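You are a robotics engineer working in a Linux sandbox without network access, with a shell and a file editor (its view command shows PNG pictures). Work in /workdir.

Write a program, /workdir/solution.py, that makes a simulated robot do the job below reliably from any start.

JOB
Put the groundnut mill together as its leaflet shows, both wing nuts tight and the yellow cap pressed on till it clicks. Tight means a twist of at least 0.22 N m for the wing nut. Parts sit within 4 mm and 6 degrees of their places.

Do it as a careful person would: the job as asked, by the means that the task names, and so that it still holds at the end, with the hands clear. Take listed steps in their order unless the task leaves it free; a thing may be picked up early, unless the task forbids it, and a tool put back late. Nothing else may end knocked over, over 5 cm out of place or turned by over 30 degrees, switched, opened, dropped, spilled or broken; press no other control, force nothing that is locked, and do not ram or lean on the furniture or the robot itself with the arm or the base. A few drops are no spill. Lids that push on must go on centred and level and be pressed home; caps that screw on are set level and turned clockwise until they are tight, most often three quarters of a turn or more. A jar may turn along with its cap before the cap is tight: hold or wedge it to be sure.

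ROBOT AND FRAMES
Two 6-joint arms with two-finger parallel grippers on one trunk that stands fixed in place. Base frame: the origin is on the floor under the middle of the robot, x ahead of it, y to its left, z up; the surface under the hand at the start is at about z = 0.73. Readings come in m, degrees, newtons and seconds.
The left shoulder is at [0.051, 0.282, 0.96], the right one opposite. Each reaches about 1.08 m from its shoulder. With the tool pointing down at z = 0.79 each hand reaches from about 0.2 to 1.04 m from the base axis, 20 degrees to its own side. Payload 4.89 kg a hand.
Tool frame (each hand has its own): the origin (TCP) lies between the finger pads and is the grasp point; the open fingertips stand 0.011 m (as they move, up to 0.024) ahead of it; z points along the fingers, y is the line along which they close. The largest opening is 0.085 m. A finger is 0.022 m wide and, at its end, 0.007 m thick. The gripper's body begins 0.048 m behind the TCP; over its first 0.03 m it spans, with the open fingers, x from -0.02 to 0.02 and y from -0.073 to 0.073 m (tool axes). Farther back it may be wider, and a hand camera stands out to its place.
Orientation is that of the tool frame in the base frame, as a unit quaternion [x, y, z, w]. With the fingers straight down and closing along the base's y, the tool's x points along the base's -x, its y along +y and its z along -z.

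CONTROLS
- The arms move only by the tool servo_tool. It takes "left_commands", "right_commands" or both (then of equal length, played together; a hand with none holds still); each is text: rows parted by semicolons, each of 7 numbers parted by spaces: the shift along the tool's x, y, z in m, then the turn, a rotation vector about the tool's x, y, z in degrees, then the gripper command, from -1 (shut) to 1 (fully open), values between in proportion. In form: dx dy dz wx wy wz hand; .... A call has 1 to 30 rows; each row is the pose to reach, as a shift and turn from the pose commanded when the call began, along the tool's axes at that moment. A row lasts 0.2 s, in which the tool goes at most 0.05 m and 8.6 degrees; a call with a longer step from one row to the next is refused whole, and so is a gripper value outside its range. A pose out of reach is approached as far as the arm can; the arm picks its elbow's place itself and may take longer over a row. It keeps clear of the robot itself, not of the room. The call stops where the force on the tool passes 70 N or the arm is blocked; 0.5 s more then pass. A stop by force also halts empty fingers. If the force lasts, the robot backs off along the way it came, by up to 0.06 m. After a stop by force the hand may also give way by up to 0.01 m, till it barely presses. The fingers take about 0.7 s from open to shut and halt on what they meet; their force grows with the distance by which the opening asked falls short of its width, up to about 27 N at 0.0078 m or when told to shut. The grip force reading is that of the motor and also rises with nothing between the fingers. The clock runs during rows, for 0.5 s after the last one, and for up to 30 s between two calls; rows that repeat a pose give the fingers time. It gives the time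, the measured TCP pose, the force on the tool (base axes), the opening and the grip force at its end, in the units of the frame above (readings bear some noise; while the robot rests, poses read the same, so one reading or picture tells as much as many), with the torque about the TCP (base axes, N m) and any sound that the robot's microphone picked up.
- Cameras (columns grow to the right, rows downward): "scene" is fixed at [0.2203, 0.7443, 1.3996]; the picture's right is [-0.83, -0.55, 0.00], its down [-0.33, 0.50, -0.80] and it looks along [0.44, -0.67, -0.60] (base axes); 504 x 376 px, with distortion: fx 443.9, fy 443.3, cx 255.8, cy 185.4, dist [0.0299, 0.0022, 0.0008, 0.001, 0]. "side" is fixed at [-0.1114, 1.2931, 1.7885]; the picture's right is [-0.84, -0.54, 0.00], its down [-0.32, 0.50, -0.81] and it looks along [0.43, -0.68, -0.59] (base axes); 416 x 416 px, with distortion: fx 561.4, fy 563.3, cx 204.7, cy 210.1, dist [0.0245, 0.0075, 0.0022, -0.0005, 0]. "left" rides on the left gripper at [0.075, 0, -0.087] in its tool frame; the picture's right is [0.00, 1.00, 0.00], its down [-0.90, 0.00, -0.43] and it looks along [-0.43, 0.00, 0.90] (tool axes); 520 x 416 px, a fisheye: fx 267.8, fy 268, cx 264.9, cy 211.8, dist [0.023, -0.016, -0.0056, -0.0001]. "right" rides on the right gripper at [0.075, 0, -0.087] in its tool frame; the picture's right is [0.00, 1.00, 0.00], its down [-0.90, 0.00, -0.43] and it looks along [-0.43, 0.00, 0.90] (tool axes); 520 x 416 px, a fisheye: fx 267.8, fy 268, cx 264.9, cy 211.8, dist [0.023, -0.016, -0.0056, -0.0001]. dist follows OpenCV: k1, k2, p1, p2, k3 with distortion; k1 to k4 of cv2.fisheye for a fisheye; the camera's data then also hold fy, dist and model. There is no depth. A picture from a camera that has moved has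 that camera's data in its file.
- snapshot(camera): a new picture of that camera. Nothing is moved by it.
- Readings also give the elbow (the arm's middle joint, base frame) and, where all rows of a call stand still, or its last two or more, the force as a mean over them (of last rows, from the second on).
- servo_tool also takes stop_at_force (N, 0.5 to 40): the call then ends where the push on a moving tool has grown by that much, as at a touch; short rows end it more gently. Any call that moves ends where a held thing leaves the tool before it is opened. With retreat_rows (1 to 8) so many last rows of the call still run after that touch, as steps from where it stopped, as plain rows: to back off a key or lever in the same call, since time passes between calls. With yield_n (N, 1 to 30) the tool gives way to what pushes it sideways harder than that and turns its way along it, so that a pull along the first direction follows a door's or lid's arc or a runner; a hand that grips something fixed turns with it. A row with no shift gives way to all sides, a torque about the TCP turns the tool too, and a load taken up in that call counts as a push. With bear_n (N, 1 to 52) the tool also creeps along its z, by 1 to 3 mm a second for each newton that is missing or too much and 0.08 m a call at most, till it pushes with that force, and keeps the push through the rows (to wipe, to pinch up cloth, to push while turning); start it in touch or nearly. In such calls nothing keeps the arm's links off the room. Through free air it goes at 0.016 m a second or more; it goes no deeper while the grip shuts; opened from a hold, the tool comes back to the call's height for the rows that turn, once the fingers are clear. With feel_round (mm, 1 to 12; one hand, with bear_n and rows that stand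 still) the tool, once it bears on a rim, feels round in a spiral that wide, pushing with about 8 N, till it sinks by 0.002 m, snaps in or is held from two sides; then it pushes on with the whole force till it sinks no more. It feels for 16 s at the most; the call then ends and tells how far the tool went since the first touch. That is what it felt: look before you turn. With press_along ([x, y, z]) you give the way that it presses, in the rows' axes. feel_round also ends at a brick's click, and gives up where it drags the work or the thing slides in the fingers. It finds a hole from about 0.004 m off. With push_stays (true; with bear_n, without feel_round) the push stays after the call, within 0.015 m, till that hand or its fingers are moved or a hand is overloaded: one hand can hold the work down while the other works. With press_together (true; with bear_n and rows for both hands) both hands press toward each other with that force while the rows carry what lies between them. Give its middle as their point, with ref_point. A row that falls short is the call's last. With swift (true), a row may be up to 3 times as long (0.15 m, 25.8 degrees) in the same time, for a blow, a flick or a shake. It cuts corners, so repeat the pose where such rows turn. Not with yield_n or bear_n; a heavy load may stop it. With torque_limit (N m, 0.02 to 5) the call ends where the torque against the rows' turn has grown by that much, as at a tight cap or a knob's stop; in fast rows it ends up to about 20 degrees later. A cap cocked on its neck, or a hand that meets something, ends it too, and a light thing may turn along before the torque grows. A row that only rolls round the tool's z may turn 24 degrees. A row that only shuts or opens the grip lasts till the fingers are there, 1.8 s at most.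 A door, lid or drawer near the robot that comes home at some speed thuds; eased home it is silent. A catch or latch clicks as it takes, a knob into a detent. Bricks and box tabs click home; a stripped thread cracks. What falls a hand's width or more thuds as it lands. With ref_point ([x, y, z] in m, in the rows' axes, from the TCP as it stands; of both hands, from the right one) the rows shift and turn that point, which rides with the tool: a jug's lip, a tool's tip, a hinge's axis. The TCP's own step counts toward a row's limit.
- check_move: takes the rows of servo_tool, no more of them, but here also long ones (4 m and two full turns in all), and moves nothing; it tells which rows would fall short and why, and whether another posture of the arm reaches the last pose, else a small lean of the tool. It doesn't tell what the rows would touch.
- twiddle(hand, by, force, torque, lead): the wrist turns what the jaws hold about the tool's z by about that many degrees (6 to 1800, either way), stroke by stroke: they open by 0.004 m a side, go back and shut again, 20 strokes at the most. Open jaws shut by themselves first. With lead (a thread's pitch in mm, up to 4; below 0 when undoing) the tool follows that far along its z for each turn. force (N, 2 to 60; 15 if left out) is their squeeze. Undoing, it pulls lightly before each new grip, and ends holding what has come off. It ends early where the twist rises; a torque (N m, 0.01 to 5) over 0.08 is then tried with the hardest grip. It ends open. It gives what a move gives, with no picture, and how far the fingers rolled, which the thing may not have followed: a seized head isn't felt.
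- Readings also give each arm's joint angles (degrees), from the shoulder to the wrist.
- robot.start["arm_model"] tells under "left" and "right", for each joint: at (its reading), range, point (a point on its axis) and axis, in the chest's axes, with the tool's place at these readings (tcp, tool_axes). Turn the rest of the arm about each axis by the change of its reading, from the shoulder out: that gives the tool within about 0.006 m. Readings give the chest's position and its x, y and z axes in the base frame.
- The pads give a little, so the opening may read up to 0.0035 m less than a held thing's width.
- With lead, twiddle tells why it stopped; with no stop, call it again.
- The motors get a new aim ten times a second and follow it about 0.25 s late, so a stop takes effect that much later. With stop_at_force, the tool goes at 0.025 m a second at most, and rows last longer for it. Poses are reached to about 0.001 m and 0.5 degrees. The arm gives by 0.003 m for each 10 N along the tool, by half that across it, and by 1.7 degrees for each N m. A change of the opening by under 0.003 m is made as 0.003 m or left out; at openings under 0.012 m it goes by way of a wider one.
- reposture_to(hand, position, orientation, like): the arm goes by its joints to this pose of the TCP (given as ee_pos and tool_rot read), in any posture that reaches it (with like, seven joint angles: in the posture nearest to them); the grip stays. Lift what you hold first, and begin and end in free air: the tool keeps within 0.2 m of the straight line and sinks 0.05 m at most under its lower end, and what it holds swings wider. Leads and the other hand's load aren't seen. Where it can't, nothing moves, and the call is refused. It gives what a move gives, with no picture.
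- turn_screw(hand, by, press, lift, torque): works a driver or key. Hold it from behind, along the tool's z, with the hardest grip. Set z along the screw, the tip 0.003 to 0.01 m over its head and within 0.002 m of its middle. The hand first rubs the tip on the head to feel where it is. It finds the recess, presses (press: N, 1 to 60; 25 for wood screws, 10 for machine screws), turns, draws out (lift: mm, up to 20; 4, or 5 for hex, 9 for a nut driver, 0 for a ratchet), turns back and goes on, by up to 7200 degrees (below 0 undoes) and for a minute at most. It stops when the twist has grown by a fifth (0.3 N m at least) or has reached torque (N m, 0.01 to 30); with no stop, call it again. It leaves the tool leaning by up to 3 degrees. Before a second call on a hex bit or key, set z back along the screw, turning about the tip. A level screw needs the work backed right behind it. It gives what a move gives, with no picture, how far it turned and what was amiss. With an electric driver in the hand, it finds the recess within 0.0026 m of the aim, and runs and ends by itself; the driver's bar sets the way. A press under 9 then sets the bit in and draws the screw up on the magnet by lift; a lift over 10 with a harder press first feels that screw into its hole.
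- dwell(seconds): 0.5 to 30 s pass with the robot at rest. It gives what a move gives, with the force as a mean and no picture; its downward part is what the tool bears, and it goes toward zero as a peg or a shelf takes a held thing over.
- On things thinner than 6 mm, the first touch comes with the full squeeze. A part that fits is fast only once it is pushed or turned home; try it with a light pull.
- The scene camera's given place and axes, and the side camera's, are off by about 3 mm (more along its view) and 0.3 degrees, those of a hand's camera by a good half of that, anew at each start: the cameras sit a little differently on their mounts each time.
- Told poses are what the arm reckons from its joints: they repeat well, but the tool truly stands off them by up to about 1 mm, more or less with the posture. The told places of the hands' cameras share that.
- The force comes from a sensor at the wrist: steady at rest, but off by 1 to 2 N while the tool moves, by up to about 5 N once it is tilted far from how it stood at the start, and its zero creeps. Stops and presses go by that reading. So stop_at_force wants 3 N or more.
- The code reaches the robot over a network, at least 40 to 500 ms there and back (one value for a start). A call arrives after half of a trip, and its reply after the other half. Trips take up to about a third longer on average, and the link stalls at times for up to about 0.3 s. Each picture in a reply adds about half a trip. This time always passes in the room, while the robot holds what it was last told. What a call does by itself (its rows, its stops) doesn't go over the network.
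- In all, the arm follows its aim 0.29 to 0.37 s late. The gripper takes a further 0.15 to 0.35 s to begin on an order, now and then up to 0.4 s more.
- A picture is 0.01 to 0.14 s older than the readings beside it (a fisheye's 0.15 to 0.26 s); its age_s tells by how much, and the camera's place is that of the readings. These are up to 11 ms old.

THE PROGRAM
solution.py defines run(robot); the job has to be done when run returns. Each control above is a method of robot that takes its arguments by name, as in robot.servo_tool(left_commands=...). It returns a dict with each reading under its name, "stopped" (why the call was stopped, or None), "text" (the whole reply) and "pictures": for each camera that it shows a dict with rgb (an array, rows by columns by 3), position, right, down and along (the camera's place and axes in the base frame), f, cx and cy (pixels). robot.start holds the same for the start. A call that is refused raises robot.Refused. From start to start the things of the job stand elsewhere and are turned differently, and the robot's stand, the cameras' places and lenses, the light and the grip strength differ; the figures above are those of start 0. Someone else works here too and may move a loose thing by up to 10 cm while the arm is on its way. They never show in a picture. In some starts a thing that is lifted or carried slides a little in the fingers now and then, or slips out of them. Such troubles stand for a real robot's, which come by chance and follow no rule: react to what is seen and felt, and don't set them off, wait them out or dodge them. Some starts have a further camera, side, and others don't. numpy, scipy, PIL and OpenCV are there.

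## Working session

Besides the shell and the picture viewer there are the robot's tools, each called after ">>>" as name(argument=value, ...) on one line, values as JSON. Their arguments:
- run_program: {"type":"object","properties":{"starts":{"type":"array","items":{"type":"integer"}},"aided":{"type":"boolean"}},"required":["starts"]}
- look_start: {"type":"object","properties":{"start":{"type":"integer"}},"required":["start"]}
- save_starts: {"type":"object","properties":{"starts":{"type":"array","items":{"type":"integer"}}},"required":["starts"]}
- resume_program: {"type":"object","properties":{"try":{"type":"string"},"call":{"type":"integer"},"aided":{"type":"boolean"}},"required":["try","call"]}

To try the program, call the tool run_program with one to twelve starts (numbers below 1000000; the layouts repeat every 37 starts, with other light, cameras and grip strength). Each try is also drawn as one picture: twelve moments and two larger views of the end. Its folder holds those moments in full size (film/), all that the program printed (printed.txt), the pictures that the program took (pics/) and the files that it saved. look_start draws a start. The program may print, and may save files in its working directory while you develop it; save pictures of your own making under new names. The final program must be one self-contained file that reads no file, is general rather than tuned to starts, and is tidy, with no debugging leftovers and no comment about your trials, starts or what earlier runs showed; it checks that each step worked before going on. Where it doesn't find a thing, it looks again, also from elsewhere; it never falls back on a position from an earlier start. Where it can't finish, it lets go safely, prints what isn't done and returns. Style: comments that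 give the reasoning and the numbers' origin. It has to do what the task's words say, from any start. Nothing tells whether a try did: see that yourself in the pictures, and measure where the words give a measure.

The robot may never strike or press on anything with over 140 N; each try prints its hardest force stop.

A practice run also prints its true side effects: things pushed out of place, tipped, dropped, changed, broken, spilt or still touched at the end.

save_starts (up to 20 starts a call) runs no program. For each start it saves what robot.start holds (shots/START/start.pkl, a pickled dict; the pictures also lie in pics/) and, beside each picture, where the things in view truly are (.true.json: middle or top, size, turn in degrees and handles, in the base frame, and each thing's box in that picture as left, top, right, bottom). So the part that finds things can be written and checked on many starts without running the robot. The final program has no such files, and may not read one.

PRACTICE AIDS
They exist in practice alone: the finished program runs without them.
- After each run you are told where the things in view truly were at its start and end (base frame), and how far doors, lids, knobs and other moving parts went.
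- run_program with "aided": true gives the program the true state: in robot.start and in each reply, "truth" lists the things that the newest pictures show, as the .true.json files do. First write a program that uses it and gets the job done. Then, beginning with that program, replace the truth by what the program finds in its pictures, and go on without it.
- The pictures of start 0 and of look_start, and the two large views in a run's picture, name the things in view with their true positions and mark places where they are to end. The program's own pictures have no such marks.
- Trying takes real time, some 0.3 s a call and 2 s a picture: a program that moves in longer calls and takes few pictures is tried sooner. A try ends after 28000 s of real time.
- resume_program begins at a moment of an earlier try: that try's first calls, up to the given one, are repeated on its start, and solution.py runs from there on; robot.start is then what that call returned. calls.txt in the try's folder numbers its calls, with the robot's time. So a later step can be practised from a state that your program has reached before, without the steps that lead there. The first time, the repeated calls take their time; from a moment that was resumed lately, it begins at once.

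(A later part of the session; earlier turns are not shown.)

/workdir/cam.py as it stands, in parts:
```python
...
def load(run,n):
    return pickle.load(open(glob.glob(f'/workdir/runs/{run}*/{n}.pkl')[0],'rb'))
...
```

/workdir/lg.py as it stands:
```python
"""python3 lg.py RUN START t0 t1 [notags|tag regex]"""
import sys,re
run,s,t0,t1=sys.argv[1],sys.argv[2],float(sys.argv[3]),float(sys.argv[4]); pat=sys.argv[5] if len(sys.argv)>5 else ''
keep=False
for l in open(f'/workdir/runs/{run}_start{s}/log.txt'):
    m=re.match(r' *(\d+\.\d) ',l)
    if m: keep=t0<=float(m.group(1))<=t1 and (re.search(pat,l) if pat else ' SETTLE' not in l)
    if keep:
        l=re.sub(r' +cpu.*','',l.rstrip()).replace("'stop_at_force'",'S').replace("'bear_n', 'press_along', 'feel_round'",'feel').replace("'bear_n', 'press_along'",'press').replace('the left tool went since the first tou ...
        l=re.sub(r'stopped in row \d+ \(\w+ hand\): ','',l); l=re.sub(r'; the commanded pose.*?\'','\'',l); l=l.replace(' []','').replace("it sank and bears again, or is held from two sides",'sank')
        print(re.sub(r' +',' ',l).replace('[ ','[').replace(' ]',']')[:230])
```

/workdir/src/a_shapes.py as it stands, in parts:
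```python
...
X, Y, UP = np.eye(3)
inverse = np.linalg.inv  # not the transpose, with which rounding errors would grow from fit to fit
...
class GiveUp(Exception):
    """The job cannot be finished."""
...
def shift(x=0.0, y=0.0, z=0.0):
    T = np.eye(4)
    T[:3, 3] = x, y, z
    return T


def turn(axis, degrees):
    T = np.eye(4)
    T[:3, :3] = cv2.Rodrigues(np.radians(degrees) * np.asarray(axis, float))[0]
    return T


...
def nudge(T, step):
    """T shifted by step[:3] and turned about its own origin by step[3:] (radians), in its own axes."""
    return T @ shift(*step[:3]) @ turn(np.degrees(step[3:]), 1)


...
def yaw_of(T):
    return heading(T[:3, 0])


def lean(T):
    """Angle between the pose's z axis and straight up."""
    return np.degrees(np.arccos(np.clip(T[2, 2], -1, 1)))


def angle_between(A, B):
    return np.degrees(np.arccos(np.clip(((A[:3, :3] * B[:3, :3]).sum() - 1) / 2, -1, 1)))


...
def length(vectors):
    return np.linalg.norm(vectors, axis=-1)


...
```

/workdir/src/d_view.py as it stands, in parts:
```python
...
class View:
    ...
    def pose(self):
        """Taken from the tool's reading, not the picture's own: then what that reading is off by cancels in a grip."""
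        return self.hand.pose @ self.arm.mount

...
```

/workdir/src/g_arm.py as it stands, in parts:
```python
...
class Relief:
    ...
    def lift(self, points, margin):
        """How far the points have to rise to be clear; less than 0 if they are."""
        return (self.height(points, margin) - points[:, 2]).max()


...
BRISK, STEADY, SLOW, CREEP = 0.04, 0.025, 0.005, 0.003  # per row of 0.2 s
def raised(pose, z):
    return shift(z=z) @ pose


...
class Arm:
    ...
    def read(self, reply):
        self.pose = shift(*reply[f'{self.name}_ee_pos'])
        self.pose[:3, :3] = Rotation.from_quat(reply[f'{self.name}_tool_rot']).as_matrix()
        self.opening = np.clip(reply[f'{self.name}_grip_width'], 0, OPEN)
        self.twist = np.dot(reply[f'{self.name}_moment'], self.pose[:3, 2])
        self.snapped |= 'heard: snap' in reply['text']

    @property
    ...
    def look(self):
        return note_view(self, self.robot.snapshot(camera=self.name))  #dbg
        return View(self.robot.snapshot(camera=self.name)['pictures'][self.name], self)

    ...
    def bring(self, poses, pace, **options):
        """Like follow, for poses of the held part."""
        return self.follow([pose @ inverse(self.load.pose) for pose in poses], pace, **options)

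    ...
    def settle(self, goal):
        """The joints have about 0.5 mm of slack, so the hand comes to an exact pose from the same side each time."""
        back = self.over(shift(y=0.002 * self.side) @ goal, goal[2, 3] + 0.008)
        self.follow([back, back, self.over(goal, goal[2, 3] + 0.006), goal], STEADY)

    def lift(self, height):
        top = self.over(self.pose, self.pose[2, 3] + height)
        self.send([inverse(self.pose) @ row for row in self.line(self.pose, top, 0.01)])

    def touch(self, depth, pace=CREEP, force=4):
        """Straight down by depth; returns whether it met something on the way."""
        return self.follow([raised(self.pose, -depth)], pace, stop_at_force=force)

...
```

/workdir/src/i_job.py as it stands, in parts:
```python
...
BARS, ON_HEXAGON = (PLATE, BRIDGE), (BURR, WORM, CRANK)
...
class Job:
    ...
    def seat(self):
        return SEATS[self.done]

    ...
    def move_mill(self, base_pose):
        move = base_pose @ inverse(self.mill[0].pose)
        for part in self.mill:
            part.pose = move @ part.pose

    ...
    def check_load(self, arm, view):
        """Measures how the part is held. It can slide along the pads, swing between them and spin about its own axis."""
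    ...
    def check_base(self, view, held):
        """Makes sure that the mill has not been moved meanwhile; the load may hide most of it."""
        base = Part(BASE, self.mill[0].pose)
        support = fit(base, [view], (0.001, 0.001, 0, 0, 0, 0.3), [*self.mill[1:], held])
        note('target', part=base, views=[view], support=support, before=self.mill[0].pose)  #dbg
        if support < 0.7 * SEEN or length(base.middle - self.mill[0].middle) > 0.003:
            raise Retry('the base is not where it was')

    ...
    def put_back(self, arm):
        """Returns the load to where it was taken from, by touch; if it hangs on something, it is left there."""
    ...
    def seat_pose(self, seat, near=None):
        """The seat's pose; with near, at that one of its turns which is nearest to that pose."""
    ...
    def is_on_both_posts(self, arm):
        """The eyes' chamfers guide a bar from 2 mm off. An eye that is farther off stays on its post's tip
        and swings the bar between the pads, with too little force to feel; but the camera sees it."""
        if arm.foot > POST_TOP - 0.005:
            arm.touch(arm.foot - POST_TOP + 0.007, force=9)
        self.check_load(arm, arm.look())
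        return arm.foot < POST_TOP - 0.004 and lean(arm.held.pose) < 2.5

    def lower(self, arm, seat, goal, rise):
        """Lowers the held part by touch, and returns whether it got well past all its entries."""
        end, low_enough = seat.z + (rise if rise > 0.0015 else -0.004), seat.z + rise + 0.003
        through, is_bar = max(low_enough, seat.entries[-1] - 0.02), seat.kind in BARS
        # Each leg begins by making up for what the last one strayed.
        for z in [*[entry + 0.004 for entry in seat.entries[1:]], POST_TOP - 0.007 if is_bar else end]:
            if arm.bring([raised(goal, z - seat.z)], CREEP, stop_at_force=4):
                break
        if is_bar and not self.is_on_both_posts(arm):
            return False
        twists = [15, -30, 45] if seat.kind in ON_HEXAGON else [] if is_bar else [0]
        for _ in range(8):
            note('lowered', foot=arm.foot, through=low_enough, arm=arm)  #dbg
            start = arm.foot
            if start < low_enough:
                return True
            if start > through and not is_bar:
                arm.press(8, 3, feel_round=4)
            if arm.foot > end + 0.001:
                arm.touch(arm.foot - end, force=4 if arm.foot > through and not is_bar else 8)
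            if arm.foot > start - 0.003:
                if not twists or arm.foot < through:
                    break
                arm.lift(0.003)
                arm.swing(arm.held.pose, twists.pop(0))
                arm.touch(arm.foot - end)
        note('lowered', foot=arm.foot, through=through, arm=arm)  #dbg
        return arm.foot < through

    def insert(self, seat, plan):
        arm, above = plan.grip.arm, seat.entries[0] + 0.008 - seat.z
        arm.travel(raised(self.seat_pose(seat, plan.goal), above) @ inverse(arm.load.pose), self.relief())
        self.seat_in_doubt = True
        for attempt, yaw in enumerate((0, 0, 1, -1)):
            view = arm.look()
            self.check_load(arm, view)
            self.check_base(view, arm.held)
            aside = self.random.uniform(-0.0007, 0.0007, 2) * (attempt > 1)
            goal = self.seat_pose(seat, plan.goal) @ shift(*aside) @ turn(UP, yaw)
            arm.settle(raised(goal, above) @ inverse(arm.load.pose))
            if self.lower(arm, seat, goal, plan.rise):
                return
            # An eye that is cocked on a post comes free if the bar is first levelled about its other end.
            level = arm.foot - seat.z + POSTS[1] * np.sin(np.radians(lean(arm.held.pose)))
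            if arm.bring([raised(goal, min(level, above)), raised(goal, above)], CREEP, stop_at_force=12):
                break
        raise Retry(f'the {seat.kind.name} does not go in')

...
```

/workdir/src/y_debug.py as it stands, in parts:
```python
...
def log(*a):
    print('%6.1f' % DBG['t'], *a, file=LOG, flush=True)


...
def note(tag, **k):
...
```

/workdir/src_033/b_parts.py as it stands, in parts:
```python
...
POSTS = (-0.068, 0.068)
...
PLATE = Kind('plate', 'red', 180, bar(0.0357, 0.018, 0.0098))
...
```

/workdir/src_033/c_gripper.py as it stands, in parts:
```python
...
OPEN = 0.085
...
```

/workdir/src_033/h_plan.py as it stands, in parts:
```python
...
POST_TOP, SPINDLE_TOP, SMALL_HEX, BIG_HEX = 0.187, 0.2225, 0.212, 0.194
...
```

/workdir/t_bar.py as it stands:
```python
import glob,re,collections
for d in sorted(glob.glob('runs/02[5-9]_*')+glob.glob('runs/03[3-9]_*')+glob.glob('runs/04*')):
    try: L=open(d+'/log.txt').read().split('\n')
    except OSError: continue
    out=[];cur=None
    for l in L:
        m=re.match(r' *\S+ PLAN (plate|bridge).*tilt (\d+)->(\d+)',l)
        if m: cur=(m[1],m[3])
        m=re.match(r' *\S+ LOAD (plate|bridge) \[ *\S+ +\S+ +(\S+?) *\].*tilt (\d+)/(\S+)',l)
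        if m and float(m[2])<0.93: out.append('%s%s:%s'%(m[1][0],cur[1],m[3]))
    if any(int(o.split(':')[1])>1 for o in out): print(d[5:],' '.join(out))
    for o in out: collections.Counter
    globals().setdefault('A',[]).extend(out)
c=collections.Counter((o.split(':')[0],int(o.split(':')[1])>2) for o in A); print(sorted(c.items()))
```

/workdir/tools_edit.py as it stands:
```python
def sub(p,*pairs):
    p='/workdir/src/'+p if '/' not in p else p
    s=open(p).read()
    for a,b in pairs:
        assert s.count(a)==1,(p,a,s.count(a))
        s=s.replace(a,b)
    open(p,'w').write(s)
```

```bash
cd /workdir && python3 t_bar.py; ls runs | tail -15; grep -h "TRIAL" runs/037_*/log.txt | cut -c1-130 | head -50
```

```text
027_start7 p30:0 b15:2
028_start17 p30:0 b0:3
028_start9 p30:6 p30:1
029_start22 p30:8 p30:1 b0:0
029_start26 p30:2 b0:0
033_start14 p30:5 p30:6 p30:5 p30:3 b15:1
033_start24 p30:0 b0:3 b0:0
033_start28 p30:2 b0:0
033_start30 p30:1 b0:4 b0:0
033_start31 p30:1 b0:2
033_start35 p30:2 b0:0
035_start370 p30:7 p30:5 p30:7 p30:7 p30:2 b0:2
035_start372 p30:6 p30:4 p30:1 b0:1
035_start381 p30:3 b0:0
036_start370 p30:0 p30:2 p30:3 p30:5 p30:6 p30:5 p30:12 p30:3 p30:2 p30:1 p30:5 p30:0 p30:2 p30:1 p30:1 p30:0 p30:2 p30:1 p30:0 p30:3 p30:5 p30:5 p30:3 p30:3 p30:4 p30:3 p30:3 p30:2 p30:2 p30:0 p30:2
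037_start370 p30:7 p30:7 p30:2 p30:1 p30:1 p30:6 p30:1 p30:1 p30:2 p30:1 p30:1 p30:1 p30:3 p30:1 p30:3 p30:8 p30:10
[(('b0', False), 22), (('b0', True), 3), (('b15', False), 5), (('p30', False), 55), (('p30', True), 35)]
034_start32
035_start370
035_start371
035_start372
035_start373
035_start374
035_start375
035_start376
035_start377
035_start378
035_start379
035_start380
035_start381
036_start370
037_start370
 748.2 TRIAL A off -0.1 0.9 0.5 tilt 7 foot 0.1809 tw 0.35 base [0.756, 0.148, 0.823] -89.0
 769.6 TRIAL D off -0.1 0.9 0.5 tilt 7 foot 0.1804 tw 0.09 base [0.756, 0.148, 0.823] -89.0
 836.7 TRIAL E off -0.1 0.9 0.5 tilt 2 foot 0.1804 tw -0.01 base [0.756, 0.148, 0.823] -89.0
 849.8 TRIAL A off -0.3 0.9 -0.5 tilt 1 foot 0.1802 tw -0.01 base [0.756, 0.148, 0.823] -89.0
 872.7 TRIAL D off -0.3 0.9 -0.5 tilt 1 foot 0.1793 tw -0.01 base [0.756, 0.148, 0.823] -89.0
 899.1 TRIAL E off -0.3 0.9 -0.5 tilt 6 foot 0.1804 tw -0.06 base [0.756, 0.148, 0.823] -89.0
 912.2 TRIAL A off 0.4 -0.8 0.5 tilt 1 foot 0.1803 tw -0.01 base [0.756, 0.148, 0.823] -89.0
 933.8 TRIAL D off 0.4 -0.8 0.5 tilt 1 foot 0.1796 tw -0.03 base [0.756, 0.148, 0.823] -89.0
 961.3 TRIAL E off 0.4 -0.8 0.5 tilt 2 foot 0.1793 tw -0.05 base [0.756, 0.148, 0.823] -89.0
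 974.4 TRIAL A off 0.8 0.5 0.5 tilt 1 foot 0.1806 tw 0.01 base [0.756, 0.148, 0.823] -89.0
 997.5 TRIAL D off 0.8 0.5 0.5 tilt 1 foot 0.1789 tw -0.03 base [0.756, 0.148, 0.823] -89.0
1023.7 TRIAL E off 0.8 0.5 0.5 tilt 1 foot 0.1798 tw -0.03 base [0.756, 0.148, 0.823] -89.0
1036.8 TRIAL A off -0.7 -0.5 0.5 tilt 3 foot 0.1795 tw -0.01 base [0.756, 0.148, 0.823] -89.0
1059.7 TRIAL D off -0.7 -0.5 0.5 tilt 1 foot 0.1795 tw -0.03 base [0.756, 0.148, 0.823] -89.0
1126.6 TRIAL E off -0.7 -0.5 0.5 tilt 3 foot 0.1798 tw -0.01 base [0.756, 0.148, 0.823] -89.0
1139.7 TRIAL A off -0.1 -0.9 -0.5 tilt 8 foot 0.1803 tw -0.08 base [0.756, 0.148, 0.823] -89.0
```

```bash
cd /workdir && grep -n "PLAN plate" runs/035_start37*/log.txt runs/035_start38*/log.txt | cut -c1-220; python3 lg.py 035 370 0 3000 "STEP.*plate"
```

```text
runs/035_start370/log.txt:318: 717.2 PLAN plate [0.6369 0.1488 0.7356] left cost 2.0/5.5 tilt 30->30 roll -51->-51 rise 0.047 goal [0.7561 0.1474 0.808 ]  cpu 114
runs/035_start370/log.txt:403: 890.8 PLAN plate [0.6373 0.149  0.7355] right cost 2.3/5.8 tilt 30->30 roll 27->32 rise 0.047 goal [0.756  0.1476 0.808 ]  cpu 127
runs/035_start370/log.txt:409: 912.3 PLAN plate [0.6373 0.149  0.7355] left cost 2.7/6.2 tilt 30->30 roll -51->-52 rise 0.047 goal [0.7554 0.1475 0.808 ]  cpu 128
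runs/035_start370/log.txt:418: 936.1 PLAN plate [0.6373 0.149  0.7355] left cost 2.1/5.6 tilt 30->30 roll 85->80 rise 0.047 goal [0.756  0.1472 0.808 ]  cpu 129
runs/035_start370/log.txt:504:1112.7 PLAN plate [0.6384 0.1496 0.7355] right cost 2.8/6.3 tilt 30->30 roll 31->31 rise 0.047 goal [0.7555 0.1473 0.808 ]  cpu 142
runs/035_start370/log.txt:510:1135.3 PLAN plate [0.6384 0.1496 0.7355] right cost 2.9/6.4 tilt 30->30 roll 31->31 rise 0.047 goal [0.7551 0.1473 0.808 ]  cpu 143
runs/035_start372/log.txt:328: 853.7 PLAN plate [0.5779 0.2069 0.7356] left cost 2.0/5.5 tilt 30->30 roll -102->-97 rise 0.047 goal [0.6984 0.1702 0.808 ]  cpu 107
runs/035_start375/log.txt:265: 685.0 PLAN plate [0.6854 0.174  0.7356] left cost 2.0/5.5 tilt 30->30 roll 107->109 rise 0.047 goal [0.8108 0.1425 0.808 ]  cpu 94
runs/035_start377/log.txt:285: 718.9 PLAN plate [0.7479 0.0725 0.7356] left cost 2.8/6.3 tilt 30->30 roll 117->115 rise 0.047 goal [0.8645 0.0751 0.808 ]  cpu 99
runs/035_start378/log.txt:251: 537.4 PLAN plate [0.7347 0.1247 0.7356] left cost 2.0/5.5 tilt 30->30 roll 94->93 rise 0.047 goal [0.8652 0.1243 0.808 ]  cpu 69
runs/035_start380/log.txt:256: 625.7 PLAN plate [0.5585 0.0756 0.7356] right cost 2.0/5.5 tilt 30->30 roll 12->30 rise 0.047 goal [0.7108 0.0745 0.808 ]  cpu 97
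runs/035_start381/log.txt:249: 560.4 PLAN plate [0.6502 0.1275 0.7356] left cost 2.0/5.5 tilt 30->30 roll -109->-96 rise 0.047 goal [0.8027 0.0795 0.808 ]  cpu 68
 717.2 STEP 274 advance 7 plate
 758.8 STEP 291 recover 7 plate
 890.8 STEP 354 advance 7 plate
 978.8 STEP 384 recover 7 plate
1112.7 STEP 448 advance 7 plate
```

```bash
cd /workdir && python3 lg.py 037 370 700 1000 "EASE|TRIAL|LOAD" | cut -c1-170 | head -90
```

```text
 740.1 LOAD plate [0.7558 0.148 0.967] sup 0.42 moved [0.1 -0.3 -1.] rot [0.1 -0.3 0.4] ERR [-0.2 -0. 1.] yaw -0.6 tilt 0/0.2 why 0.42 [87]
 748.2 TRIAL A off -0.1 0.9 0.5 tilt 7 foot 0.1809 tw 0.35 base [0.756, 0.148, 0.823] -89.0
 748.2 LOAD plate [0.7549 0.1467 0.9166] sup 0.14 moved [-0.2 -0.5 0.3] rot [1.3 6.3 0.3] ERR [-0.1 -1.3 0.6] yaw -1.4 tilt 7/6.6 why 0.38 [88]
 753.0 LOAD plate [0.7544 0.1479 0.9659] sup 0.41 moved [0.4 -0. -0.5] rot [-0.3 1.5 -0.4] ERR [-0.6 -0.1 0.9] yaw -1.3 tilt 3/1.7 why 0.43 [89]
 762.0 EASE foot 0.1878 F [0. 0. 0.] M [0. 0. 0.] at [-0.1 0.9] yaw 0.5
 763.5 EASE foot 0.1873 F [0.3 -0.1 2.6] M [0. 0.09 -0.13] at [-0.3 0.8] yaw 0.5
 765.1 EASE foot 0.1871 F [-0.4 -0.9 6.2] M [0.04 -0.03 -0.24] at [-0.5 0.9] yaw 0.2
 766.6 EASE foot 0.1865 F [-0.4 -1.1 9.] M [0.06 -0.03 -0.37] at [-0.3 0.8] yaw -0.5
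 768.1 EASE foot 0.1813 F [1.9 1.4 0.2] M [0.09 0.02 -0.28] at [-0.4 0.8] yaw -1.2
 769.6 EASE foot 0.1804 F [0.3 -0.8 1.] M [0.08 -0.06 -0.12] at [-0.6 0.6] yaw -1.3
 769.6 TRIAL D off -0.1 0.9 0.5 tilt 7 foot 0.1804 tw 0.09 base [0.756, 0.148, 0.823] -89.0
 769.6 LOAD plate [0.7552 0.1477 0.9166] sup 0.15 moved [0.5 0.2 -0.8] rot [-0. 6.9 -1.7] ERR [-0.8 0.7 0.6] yaw -0.6 tilt 7/6.8 why 0.44 [90]
 817.1 LOAD plate [0.7563 0.1468 0.9669] sup 0.49 moved [0.3 -0. -0.7] rot [-0.1 0.2 0.3] ERR [0.3 -0.2 -0.1] yaw 0.4 tilt 0/0.1 why 0.49 [92]
 826.1 EASE foot 0.1876 F [0. 0. 0.] M [0. 0. 0.] at [-0. 0.7] yaw 0.8
 827.6 EASE foot 0.1863 F [0.2 -0. -0.4] M [-0.01 -0.01 0.] at [-0.4 0.1] yaw 0.8
 829.1 EASE foot 0.1858 F [1.9 -0.5 1.1] M [-0.01 -0.04 -0.06] at [-0.7 0.4] yaw 0.7
 830.6 EASE foot 0.1845 F [-0. -0.5 -0.7] M [0.03 -0.06 0.05] at [0.3 1.] yaw 0.7
 832.1 EASE foot 0.1836 F [-0.2 0.4 -0.5] M [-0.06 -0.07 -0.02] at [-0.3 0.1] yaw 0.7
 833.7 EASE foot 0.1825 F [-0.1 0.3 -0.4] M [-0.06 -0.05 0.] at [-0. -0.2] yaw 0.7
 835.2 EASE foot 0.1816 F [-0.2 0.2 -0.6] M [-0.04 -0.08 0.] at [-0.7 0.7] yaw 0.7
 836.7 EASE foot 0.1804 F [-0.2 0.2 0.] M [-0.01 -0.04 -0.01] at [-0.5 0.4] yaw 0.7
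 836.7 TRIAL E off -0.1 0.9 0.5 tilt 2 foot 0.1804 tw -0.01 base [0.756, 0.148, 0.823] -89.0
 836.7 LOAD plate [0.7556 0.1469 0.9161] sup 0.47 moved [-0.1 -0. 0.1] rot [-0.4 1.4 0.8] ERR [-0.4 -0.1 0.1] yaw 0.4 tilt 2/1.4 why 0.47 [93]
 841.7 LOAD plate [0.7549 0.1474 0.9666] sup 0.54 moved [-0. -0. 0.] rot [0. 0.3 0.] ERR [-0.1 0.4 0.6] yaw 0.4 tilt 0/0.2 why 0.54 [94]
 849.8 TRIAL A off -0.3 0.9 -0.5 tilt 1 foot 0.1802 tw -0.01 base [0.756, 0.148, 0.823] -89.0
 849.8 LOAD plate [0.7558 0.1468 0.916] sup 0.44 moved [-0.1 0.1 -0.] rot [0. 0.2 0.] ERR [-0.2 -0.2 0.] yaw -0.2 tilt 1/0.3 why 0.44 [95]
 854.8 LOAD plate [0.7561 0.1468 0.9661] sup 0.50 moved [0.1 -0. -0.] rot [0. -0.3 0.] ERR [0.1 -0.2 0.1] yaw -0.1 tilt 0/0.7 why 0.50 [96]
 863.5 EASE foot 0.1880 F [0. 0. 0.] M [0. 0. 0.] at [0.1 0.6] yaw -0.7
 865.1 EASE foot 0.1868 F [-0.1 -0.2 0.] M [-0. -0.04 0.03] at [-0.3 1.2] yaw -0.7
 866.6 EASE foot 0.1848 F [0.2 -1.2 -0.1] M [-0. -0.09 0.1] at [-0.2 0.9] yaw -0.6
 868.1 EASE foot 0.1838 F [-0.8 -0.1 -0.6] M [-0.01 -0.13 0.03] at [0. 0.6] yaw -0.1
 869.6 EASE foot 0.1815 F [0. 0.2 -1.1] M [-0. -0.12 0.05] at [-0.4 0.2] yaw -0.1
 871.1 EASE foot 0.1809 F [1.4 -1.2 0.6] M [0.03 -0.16 0.08] at [-0.5 0.3] yaw 0.0
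 872.7 EASE foot 0.1793 F [-0.5 0. -0.3] M [-0. -0.09 0.02] at [-0.2 0.3] yaw -0.0
 872.7 TRIAL D off -0.3 0.9 -0.5 tilt 1 foot 0.1793 tw -0.01 base [0.756, 0.148, 0.823] -89.0
 872.7 LOAD plate [0.7558 0.147 0.9152] sup 0.43 moved [-0.1 0.1 -0.1] rot [-0.2 -1.6 0.3] ERR [-0.2 0. 0.2] yaw 0.2 tilt 1/1.1 why 0.43 [97]
 877.7 LOAD plate [0.7558 0.1472 0.9655] sup 0.50 moved [-0.1 -0. 0.1] rot [-0. -0.1 0.1] ERR [-0.2 0.2 0.5] yaw 0.1 tilt 0/0.2 why 0.50 [98]
 886.7 EASE foot 0.1886 F [0. 0. 0.] M [0. 0. 0.] at [-0.7 1.1] yaw -0.6
 888.2 EASE foot 0.1876 F [-0.3 -0.4 -0.3] M [0.03 -0.07 0.04] at [-0.6 0.8] yaw -0.6
 889.7 EASE foot 0.1866 F [0.7 -0.7 0.8] M [-0.02 -0.02 0.06] at [-0.6 1.3] yaw -0.5
 891.2 EASE foot 0.1860 F [0.7 -1.1 2.6] M [-0.02 -0.02 0.03] at [-0.4 0.7] yaw -0.5
 893.0 EASE foot 0.1833 F [2.9 -0.5 0.6] M [-0.04 -0.14 0.02] at [-0.1 0.2] yaw -0.0
 894.6 EASE foot 0.1832 F [-0.5 0.2 -0.2] M [-0.04 -0.1 0.01] at [0. 0.1] yaw 0.1
 896.1 EASE foot 0.1824 F [-0.3 -0.2 0.5] M [-0.02 -0.05 0.04] at [0.4 -0.2] yaw 0.0
 897.6 EASE foot 0.1815 F [1.4 -1.8 0.7] M [-0.07 -0.03 0.14] at [0.2 0.] yaw 0.2
 899.1 EASE foot 0.1804 F [-0.3 -0.5 0.3] M [-0.04 -0.08 0.06] at [0.6 0.] yaw 0.3
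 899.1 TRIAL E off -0.3 0.9 -0.5 tilt 6 foot 0.1804 tw -0.06 base [0.756, 0.148, 0.823] -89.0
 899.1 LOAD plate [0.7555 0.1474 0.9162] sup 0.39 moved [-0.1 -0.1 -0.] rot [-0.2 -6.5 0.9] ERR [-0.5 0.4 0.2] yaw -0.3 tilt 6/6.2 why 0.48 [99]
 904.1 LOAD plate [0.7553 0.147 0.9657] sup 0.46 moved [0. 0. -0.] rot [0. 0. -0.] ERR [0.3 -0. -0.3] yaw -0.5 tilt 1/0.2 why 0.46 [100]
 912.2 TRIAL A off 0.4 -0.8 0.5 tilt 1 foot 0.1803 tw -0.01 base [0.756, 0.148, 0.823] -89.0
 912.2 LOAD plate [0.7563 0.1476 0.916] sup 0.49 moved [-0.1 -0. 0.] rot [-0.1 -0.9 0.2] ERR [0.3 -0.4 -0.] yaw -0.5 tilt 1/0.8 why 0.48 [101]
 917.2 LOAD plate [0.7559 0.1474 0.9662] sup 0.46 moved [0.1 0. -0.] rot [-0.1 -0. 0.1] ERR [-0.1 0.4 0.2] yaw 0.4 tilt 1/0.2 why 0.47 [102]
 926.2 EASE foot 0.1879 F [0. 0. 0.] M [0. 0. 0.] at [0.3 -0.3] yaw 0.3
 927.7 EASE foot 0.1856 F [0.1 0.2 -0.5] M [-0.07 -0.02 -0.03] at [0.4 -0.7] yaw 0.3
 929.2 EASE foot 0.1848 F [0.2 0.2 -0.4] M [-0.02 -0.01 -0.02] at [0.8 -0.7] yaw 0.3
 930.8 EASE foot 0.1829 F [0.1 -0. -0.4] M [-0.03 -0.03 -0.01] at [0.7 -0.3] yaw 0.3
 932.3 EASE foot 0.1819 F [0.1 -0.3 -0.3] M [-0.01 -0.03 0.02] at [0.8 -0.7] yaw 0.3
 933.8 EASE foot 0.1796 F [1.4 0.9 -0.4] M [0. 0.01 0.01] at [0.3 -0.8] yaw 0.2
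 933.8 TRIAL D off 0.4 -0.8 0.5 tilt 1 foot 0.1796 tw -0.03 base [0.756, 0.148, 0.823] -89.0
 933.8 LOAD plate [0.7565 0.1471 0.9153] sup 0.47 moved [-0.2 0. 0.] rot [-0.1 0.3 0.1] ERR [0.5 0.1 0.3] yaw 0.2 tilt 1/0.3 why 0.47 [103]
 938.8 LOAD plate [0.7569 0.1472 0.9668] sup 0.47 moved [0. -0. 0.] rot [0. 0. -0.] ERR [-0.1 0.2 0.8] yaw 0.3 tilt 1/0.2 why 0.47 [104]
 947.6 EASE foot 0.1875 F [0. 0. 0.] M [0. 0. 0.] at [0.5 -1.] yaw 0.6
 949.1 EASE foot 0.1875 F [-0.3 -0.1 -0.1] M [-0. -0.05 0.01] at [0.5 -1.] yaw 0.6
 950.7 EASE foot 0.1859 F [0.4 0.3 1.5] M [0.08 0.07 0.] at [0. -0.5] yaw 0.5
 952.2 EASE foot 0.1858 F [-0.3 0.2 1.1] M [0.12 0.05 0.01] at [0. -0.4] yaw 0.5
 953.7 EASE foot 0.1841 F [1.4 0.8 2.3] M [0.07 0.19 -0.02] at [0.2 -0.1] yaw 0.5
 955.2 EASE foot 0.1836 F [0.6 0.5 1.7] M [0.08 0.13 -0.04] at [0.3 -0.1] yaw 0.5
 956.8 EASE foot 0.1813 F [-0.2 0.7 -0.2] M [0.08 -0.03 -0.05] at [0.7 -0.] yaw 0.4
 958.3 EASE foot 0.1816 F [0.5 1.7 0.] M [0.04 -0. -0.11] at [0.7 -0.] yaw 0.4
 959.8 EASE foot 0.1805 F [-0.2 -0.4 0.4] M [0.05 0.02 0.04] at [0.2 0.5] yaw -0.1
 961.3 EASE foot 0.1793 F [-0.5 0.1 0.] M [0.04 -0.01 0.07] at [0.5 0.4] yaw -0.0
 961.3 TRIAL E off 0.4 -0.8 0.5 tilt 2 foot 0.1793 tw -0.05 base [0.756, 0.148, 0.823] -89.0
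 961.3 LOAD plate [0.756 0.1475 0.9148] sup 0.48 moved [-0.3 0. 0.2] rot [-0.2 -1.8 0.2] ERR [0. -0.5 -0.2] yaw -0.1 tilt 2/1.7 why 0.48 [105]
 966.3 LOAD plate [0.7557 0.1478 0.9663] sup 0.48 moved [0.2 -0. -0.1] rot [0. -0.6 -0.] ERR [-0.3 -0.2 0.3] yaw -0.2 tilt 1/0.8 why 0.48 [106]
 974.4 TRIAL A off 0.8 0.5 0.5 tilt 1 foot 0.1806 tw 0.01 base [0.756, 0.148, 0.823] -89.0
 974.4 LOAD plate [0.7562 0.1475 0.9164] sup 0.47 moved [-0.1 0. -0.] rot [-0. 0.1 0.1] ERR [0.2 0.5 0.4] yaw 0.5 tilt 1/0.2 why 0.47 [107]
 979.4 LOAD plate [0.7554 0.1479 0.9657] sup 0.50 moved [0. -0. 0.] rot [-0. 0. 0.] ERR [0.4 -0.1 0.7] yaw 0.4 tilt 1/0.3 why 0.50 [108]
 988.4 EASE foot 0.1882 F [0. 0. 0.] M [0. 0. 0.] at [0.7 0.6] yaw 0.5
 989.9 EASE foot 0.1862 F [0.3 -0.1 0.2] M [0.03 0.06 0.] at [0.9 0.3] yaw 0.7
 991.4 EASE foot 0.1850 F [0.4 -0.6 0.4] M [0.01 0.09 -0.04] at [0.3 0.9] yaw 0.4
 993.0 EASE foot 0.1841 F [0.2 0.1 0.2] M [0. 0.04 -0.02] at [0.8 0.4] yaw 0.7
 994.5 EASE foot 0.1818 F [0.1 0.3 0.5] M [0.07 0.11 -0.05] at [0.7 0.3] yaw 0.5
 996.0 EASE foot 0.1810 F [-0.3 0.9 0.3] M [0.02 0.06 -0.07] at [0.7 0.6] yaw 0.5
 997.5 EASE foot 0.1789 F [0.6 -0.1 0.] M [0.01 0.07 -0.01] at [1.3 0.5] yaw -0.1
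 997.5 TRIAL D off 0.8 0.5 0.5 tilt 1 foot 0.1789 tw -0.03 base [0.756, 0.148, 0.823] -89.0
 997.5 LOAD plate [0.756 0.1483 0.9147] sup 0.45 moved [-0.2 0. -0.] rot [-0. -0. 0.] ERR [0. 0.3 -0.3] yaw 0.1 tilt 1/0.2 why 0.45 [109]
```

```bash
cd /workdir && cp -r src src_037 && cat > e1.py <<'EOF'
from tools_edit import sub
sub('g_arm.py',("""        self.twist = np.dot(reply[f'{self.name}_moment'], self.pose[:3, 2])
""","""        self.twist = np.dot(reply[f'{self.name}_moment'], self.pose[:3, 2])
        self.level_push = np.r_[reply[f'{self.name}_force'][:2], reply[f'{self.name}_moment'][2]]  # along x and y, and about z
"""))
sub('i_job.py',('''        """The eyes' chamfers guide a bar from 2 mm off. An eye that is farther off stays on its post's tip
        and swings the bar between the pads, with too little force to feel; but the camera sees it."""
        if arm.foot > POST_TOP - 0.005:
            arm.touch(arm.foot - POST_TOP + 0.007, force=9)
        self.check_load(arm, arm.look())
        return arm.foot < POST_TOP - 0.004 and lean(arm.held.pose) < 2.5
''','''        """An eye that is about 1 mm off stays on its post's tip and swings the bar between the pads, with too little force
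        to feel; but the camera sees it. The bar goes on in two stages, because from 5 degrees on the other eye wedges."""
        for depth, most in ((0.003, 2.2), (0.007, 3.0)):
            if arm.foot > POST_TOP - depth + 0.0015:
                arm.touch(arm.foot - POST_TOP + depth, force=9)
            self.check_load(arm, arm.look())
            if lean(arm.held.pose) > most:
                return False
        return arm.foot < POST_TOP - 0.004
'''),
("POST_TOP - 0.007 if is_bar else end]:","POST_TOP - 0.003 if is_bar else end]:"),
('''        for attempt, yaw in enumerate((0, 0, 1, -1)):
            view = arm.look()
            self.check_load(arm, view)
            self.check_base(view, arm.held)
            aside = self.random.uniform(-0.0007, 0.0007, 2) * (attempt > 1)
            goal = self.seat_pose(seat, plan.goal) @ shift(*aside) @ turn(UP, yaw)
            arm.settle(raised(goal, above) @ inverse(arm.load.pose))
            if self.lower(arm, seat, goal, plan.rise):
                return
            # An eye that is cocked on a post comes free if the bar is first levelled about its other end.
            level = arm.foot - seat.z + POSTS[1] * np.sin(np.radians(lean(arm.held.pose)))
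            if arm.bring([raised(goal, min(level, above)), raised(goal, above)], CREEP, stop_at_force=12):
                break
''','''        nudge = np.zeros(3)  # along x and y, and about z
        for attempt in range(8 if seat.kind in BARS else 4):
            view = arm.look()
            self.check_load(arm, view)
            self.check_base(view, arm.held)
            # A part that has swung far between the pads is taken anew, or the hand would stand otherwise than planned.
            if attempt and angle_between(arm.load.pose, plan.grip.held.pose) > 12:
                break
            goal = shift(*nudge[:2]) @ self.seat_pose(seat, plan.goal) @ turn(UP, nudge[2])
            arm.settle(raised(goal, above) @ inverse(arm.load.pose))
            free = arm.level_push
            if self.lower(arm, seat, goal, plan.rise):
                return
            # The chamfers push the part the way that it has to go; 1.5 N and 0.1 N m are clear signs.
            hint = np.clip((arm.level_push - free) / (1.5, 1.5, 0.1), -1, 1)
            nudge += (hint + self.random.uniform(-0.5, 0.5, 3) * (attempt > 1)) * (0.0004, 0.0004, 0.5)
            note('nudge', why=f'{hint} {nudge * (1000, 1000, 1)}')  #dbg
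            # It is drawn straight off. An eye that is cocked on a post comes free if the bar is first levelled about its other end.
            held = arm.held.pose
            here = shift(*held[:2, 3], goal[2, 3]) @ turn(UP, yaw_of(held))
            level = arm.foot - seat.z + POSTS[1] * np.sin(np.radians(lean(held)))
            if arm.bring([raised(here, min(level, above)), raised(here, above)], CREEP, stop_at_force=12):
                break
'''))
EOF
python3 e1.py; grep -n "def yaw_of" -A6 src/*.py; grep -n "def angle_between" -A4 src/*.py; grep -n "def shift" -A5 src/*.py
cat > p_bar.py <<'EOF'
rng = np.random.default_rng(5)
TRIALS = [(*rng.normal(0, 0.0004, 2), rng.choice([-0.9, -0.5, 0, 0.5, 0.9])) for _ in range(14)]
real_insert, COUNT, RESULT = Job.insert, [0], []


def lower(self, arm, seat, goal, rise):
    COUNT[0] += 1
    for z in [*[entry + 0.004 for entry in seat.entries[1:]], POST_TOP - 0.003]:
        if arm.bring([raised(goal, z - seat.z)], CREEP, stop_at_force=4):
            break
    return self.is_on_both_posts(arm)


def insert(self, seat, plan):
    arm, above = plan.grip.arm, seat.entries[0] + 0.008 - seat.z
    self.setbacks = 0
    base = self.mill[0].pose
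    while TRIALS:
        dx, dy, dyaw = TRIALS.pop(0)
        self.move_mill(base @ shift(dx, dy) @ turn(UP, dyaw))
        COUNT[0] = 0
        try:
            real_insert(self, seat, plan)
            RESULT.append(COUNT[0])
        except Retry:
            RESULT.append(-COUNT[0])
            raise
        finally:
            log('TRIAL', 'off %.1f %.1f %.1f' % (dx * 1000, dy * 1000, dyaw), RESULT[-1], 'swung %.1f' % angle_between(arm.load.pose, plan.grip.held.pose))
            self.move_mill(base)
        arm.lift(above + seat.z - arm.foot)
    print(RESULT)
    raise GiveUp('test ends')


def recover(self):
    for arm in self.arms:
        if arm.load:
            self.put_back(arm)
    if not any(p.kind is PLATE for p in self.loose):
        print(RESULT)
        raise GiveUp('lost')


def travel(self, goal, relief, opening=OPEN, **guard):
    if self.load and length((goal - self.pose)[:3, 3]) < 0.01:
        return
    real_travel(self, goal, relief, opening, **guard)


real_travel, Arm.travel = Arm.travel, travel
Job.insert, Job.recover, Job.lower = insert, recover, lower
EOF
python3 build.py resume 035_start370 274 patch p_bar.py
```

```text
src/a_shapes.py:62:def yaw_of(T):
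src/a_shapes.py-63-    return heading(T[:3, 0])
src/a_shapes.py-64-
src/a_shapes.py-65-
src/a_shapes.py-66-def lean(T):
src/a_shapes.py-67-    """Angle between the pose's z axis and straight up."""
src/a_shapes.py-68-    return np.degrees(np.arccos(np.clip(T[2, 2], -1, 1)))
src/a_shapes.py:71:def angle_between(A, B):
src/a_shapes.py-72-    return np.degrees(np.arccos(np.clip(((A[:3, :3] * B[:3, :3]).sum() - 1) / 2, -1, 1)))
src/a_shapes.py-73-
src/a_shapes.py-74-
src/a_shapes.py-75-def wrap(angle, period=360):
src/a_shapes.py:37:def shift(x=0.0, y=0.0, z=0.0):
src/a_shapes.py-38-    T = np.eye(4)
src/a_shapes.py-39-    T[:3, 3] = x, y, z
src/a_shapes.py-40-    return T
src/a_shapes.py-41-
src/a_shapes.py-42-
2237 lines
```

>>> resume_program(try="runs/035_start370", call=274, aided=true)

```text
start 370: the program ran to its end; ended at 1142 s after 221 calls; force stops 0; side effects: none; picture: runs/038_start370/film.png
truly, at the start (base frame, m): mill base middle [0.756, 0.148, 0.823], turned -89.0 degrees; paste pan middle [0.822, 0.354, 0.747], turned -29.0 degrees; spindle bush middle [0.891, 0.162, 0.748], turned 90.0 degrees; mill spindle middle [0.81, -0.058, 0.843], turned -95.0 degrees; grinding burr middle [0.559, 0.392, 0.737], turned -104.0 degrees; feed worm middle [0.512, 0.303, 0.75], turned -180.0 degrees; post spacer middle [0.504, -0.05, 0.762], turned -5.0 degrees; post spacer middle [0.775, -0.16, 0.762], turned -173.0 degrees; post spacer middle [0.915, -0.046, 0.762], turned -109.0 degrees; post spacer middle [0.707, -0.099, 0.762], turned 104.0 degrees; grinding plate middle [0.637, 0.149, 0.736], turned -89.0 degrees; mill hopper middle [0.668, 0.352, 0.76], turned -89.0 degrees; mill bridge middle [0.539, 0.077, 0.736],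 turned 72.0 degrees; mill crank middle [0.596, -0.092, 0.759], turned 1.0 degrees; wing nut middle [0.908, 0.077, 0.739], turned -84.0 degrees; wing nut middle [0.521, -0.146, 0.739], turned 160.0 degrees
truly, at the end (base frame, m): mill base middle [0.756, 0.148, 0.823], turned -89.0 degrees; paste pan middle [0.756, 0.148, 0.761], turned -42.0 degrees; spindle bush middle [0.756, 0.147, 0.767], turned 87.0 degrees; mill spindle middle [0.756, 0.147, 0.852], turned -89.0 degrees; grinding burr middle [0.756, 0.147, 0.798], turned -87.0 degrees; feed worm middle [0.756, 0.147, 0.826], turned 149.0 degrees; post spacer middle [0.757, 0.08, 0.776], turned 7.0 degrees; post spacer middle [0.775, -0.16, 0.762], turned -173.0 degrees; post spacer middle [0.915, -0.046, 0.762], turned -109.0 degrees; post spacer middle [0.754, 0.216, 0.776], turned 140.0 degrees; grinding plate middle [0.638, 0.147, 0.736], turned -91.0 degrees; mill hopper middle [0.668, 0.352, 0.76], turned -89.0 degrees; mill bridge middle [0.539, 0.077, 0.736], turned 72.0 degrees; mill crank middle [0.596, -0.092, 0.759], turned 1.0 degrees; wing nut middle [0.908, 0.077, 0.739], turned -84.0 degrees; wing nut middle [0.521, -0.146, 0.739], turned 160.0 degrees
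Trying again: the plate does not go in.
Trying again: the plate does not go in.
[3, 2, 1, 1, 1, 1, -2, 2, -1, 2, 1, 1, 3, 1]
Not done, because test ends. Still to mount: plate, hopper, spacer, spacer, bridge, wing nut, wing nut, crank, cap
```

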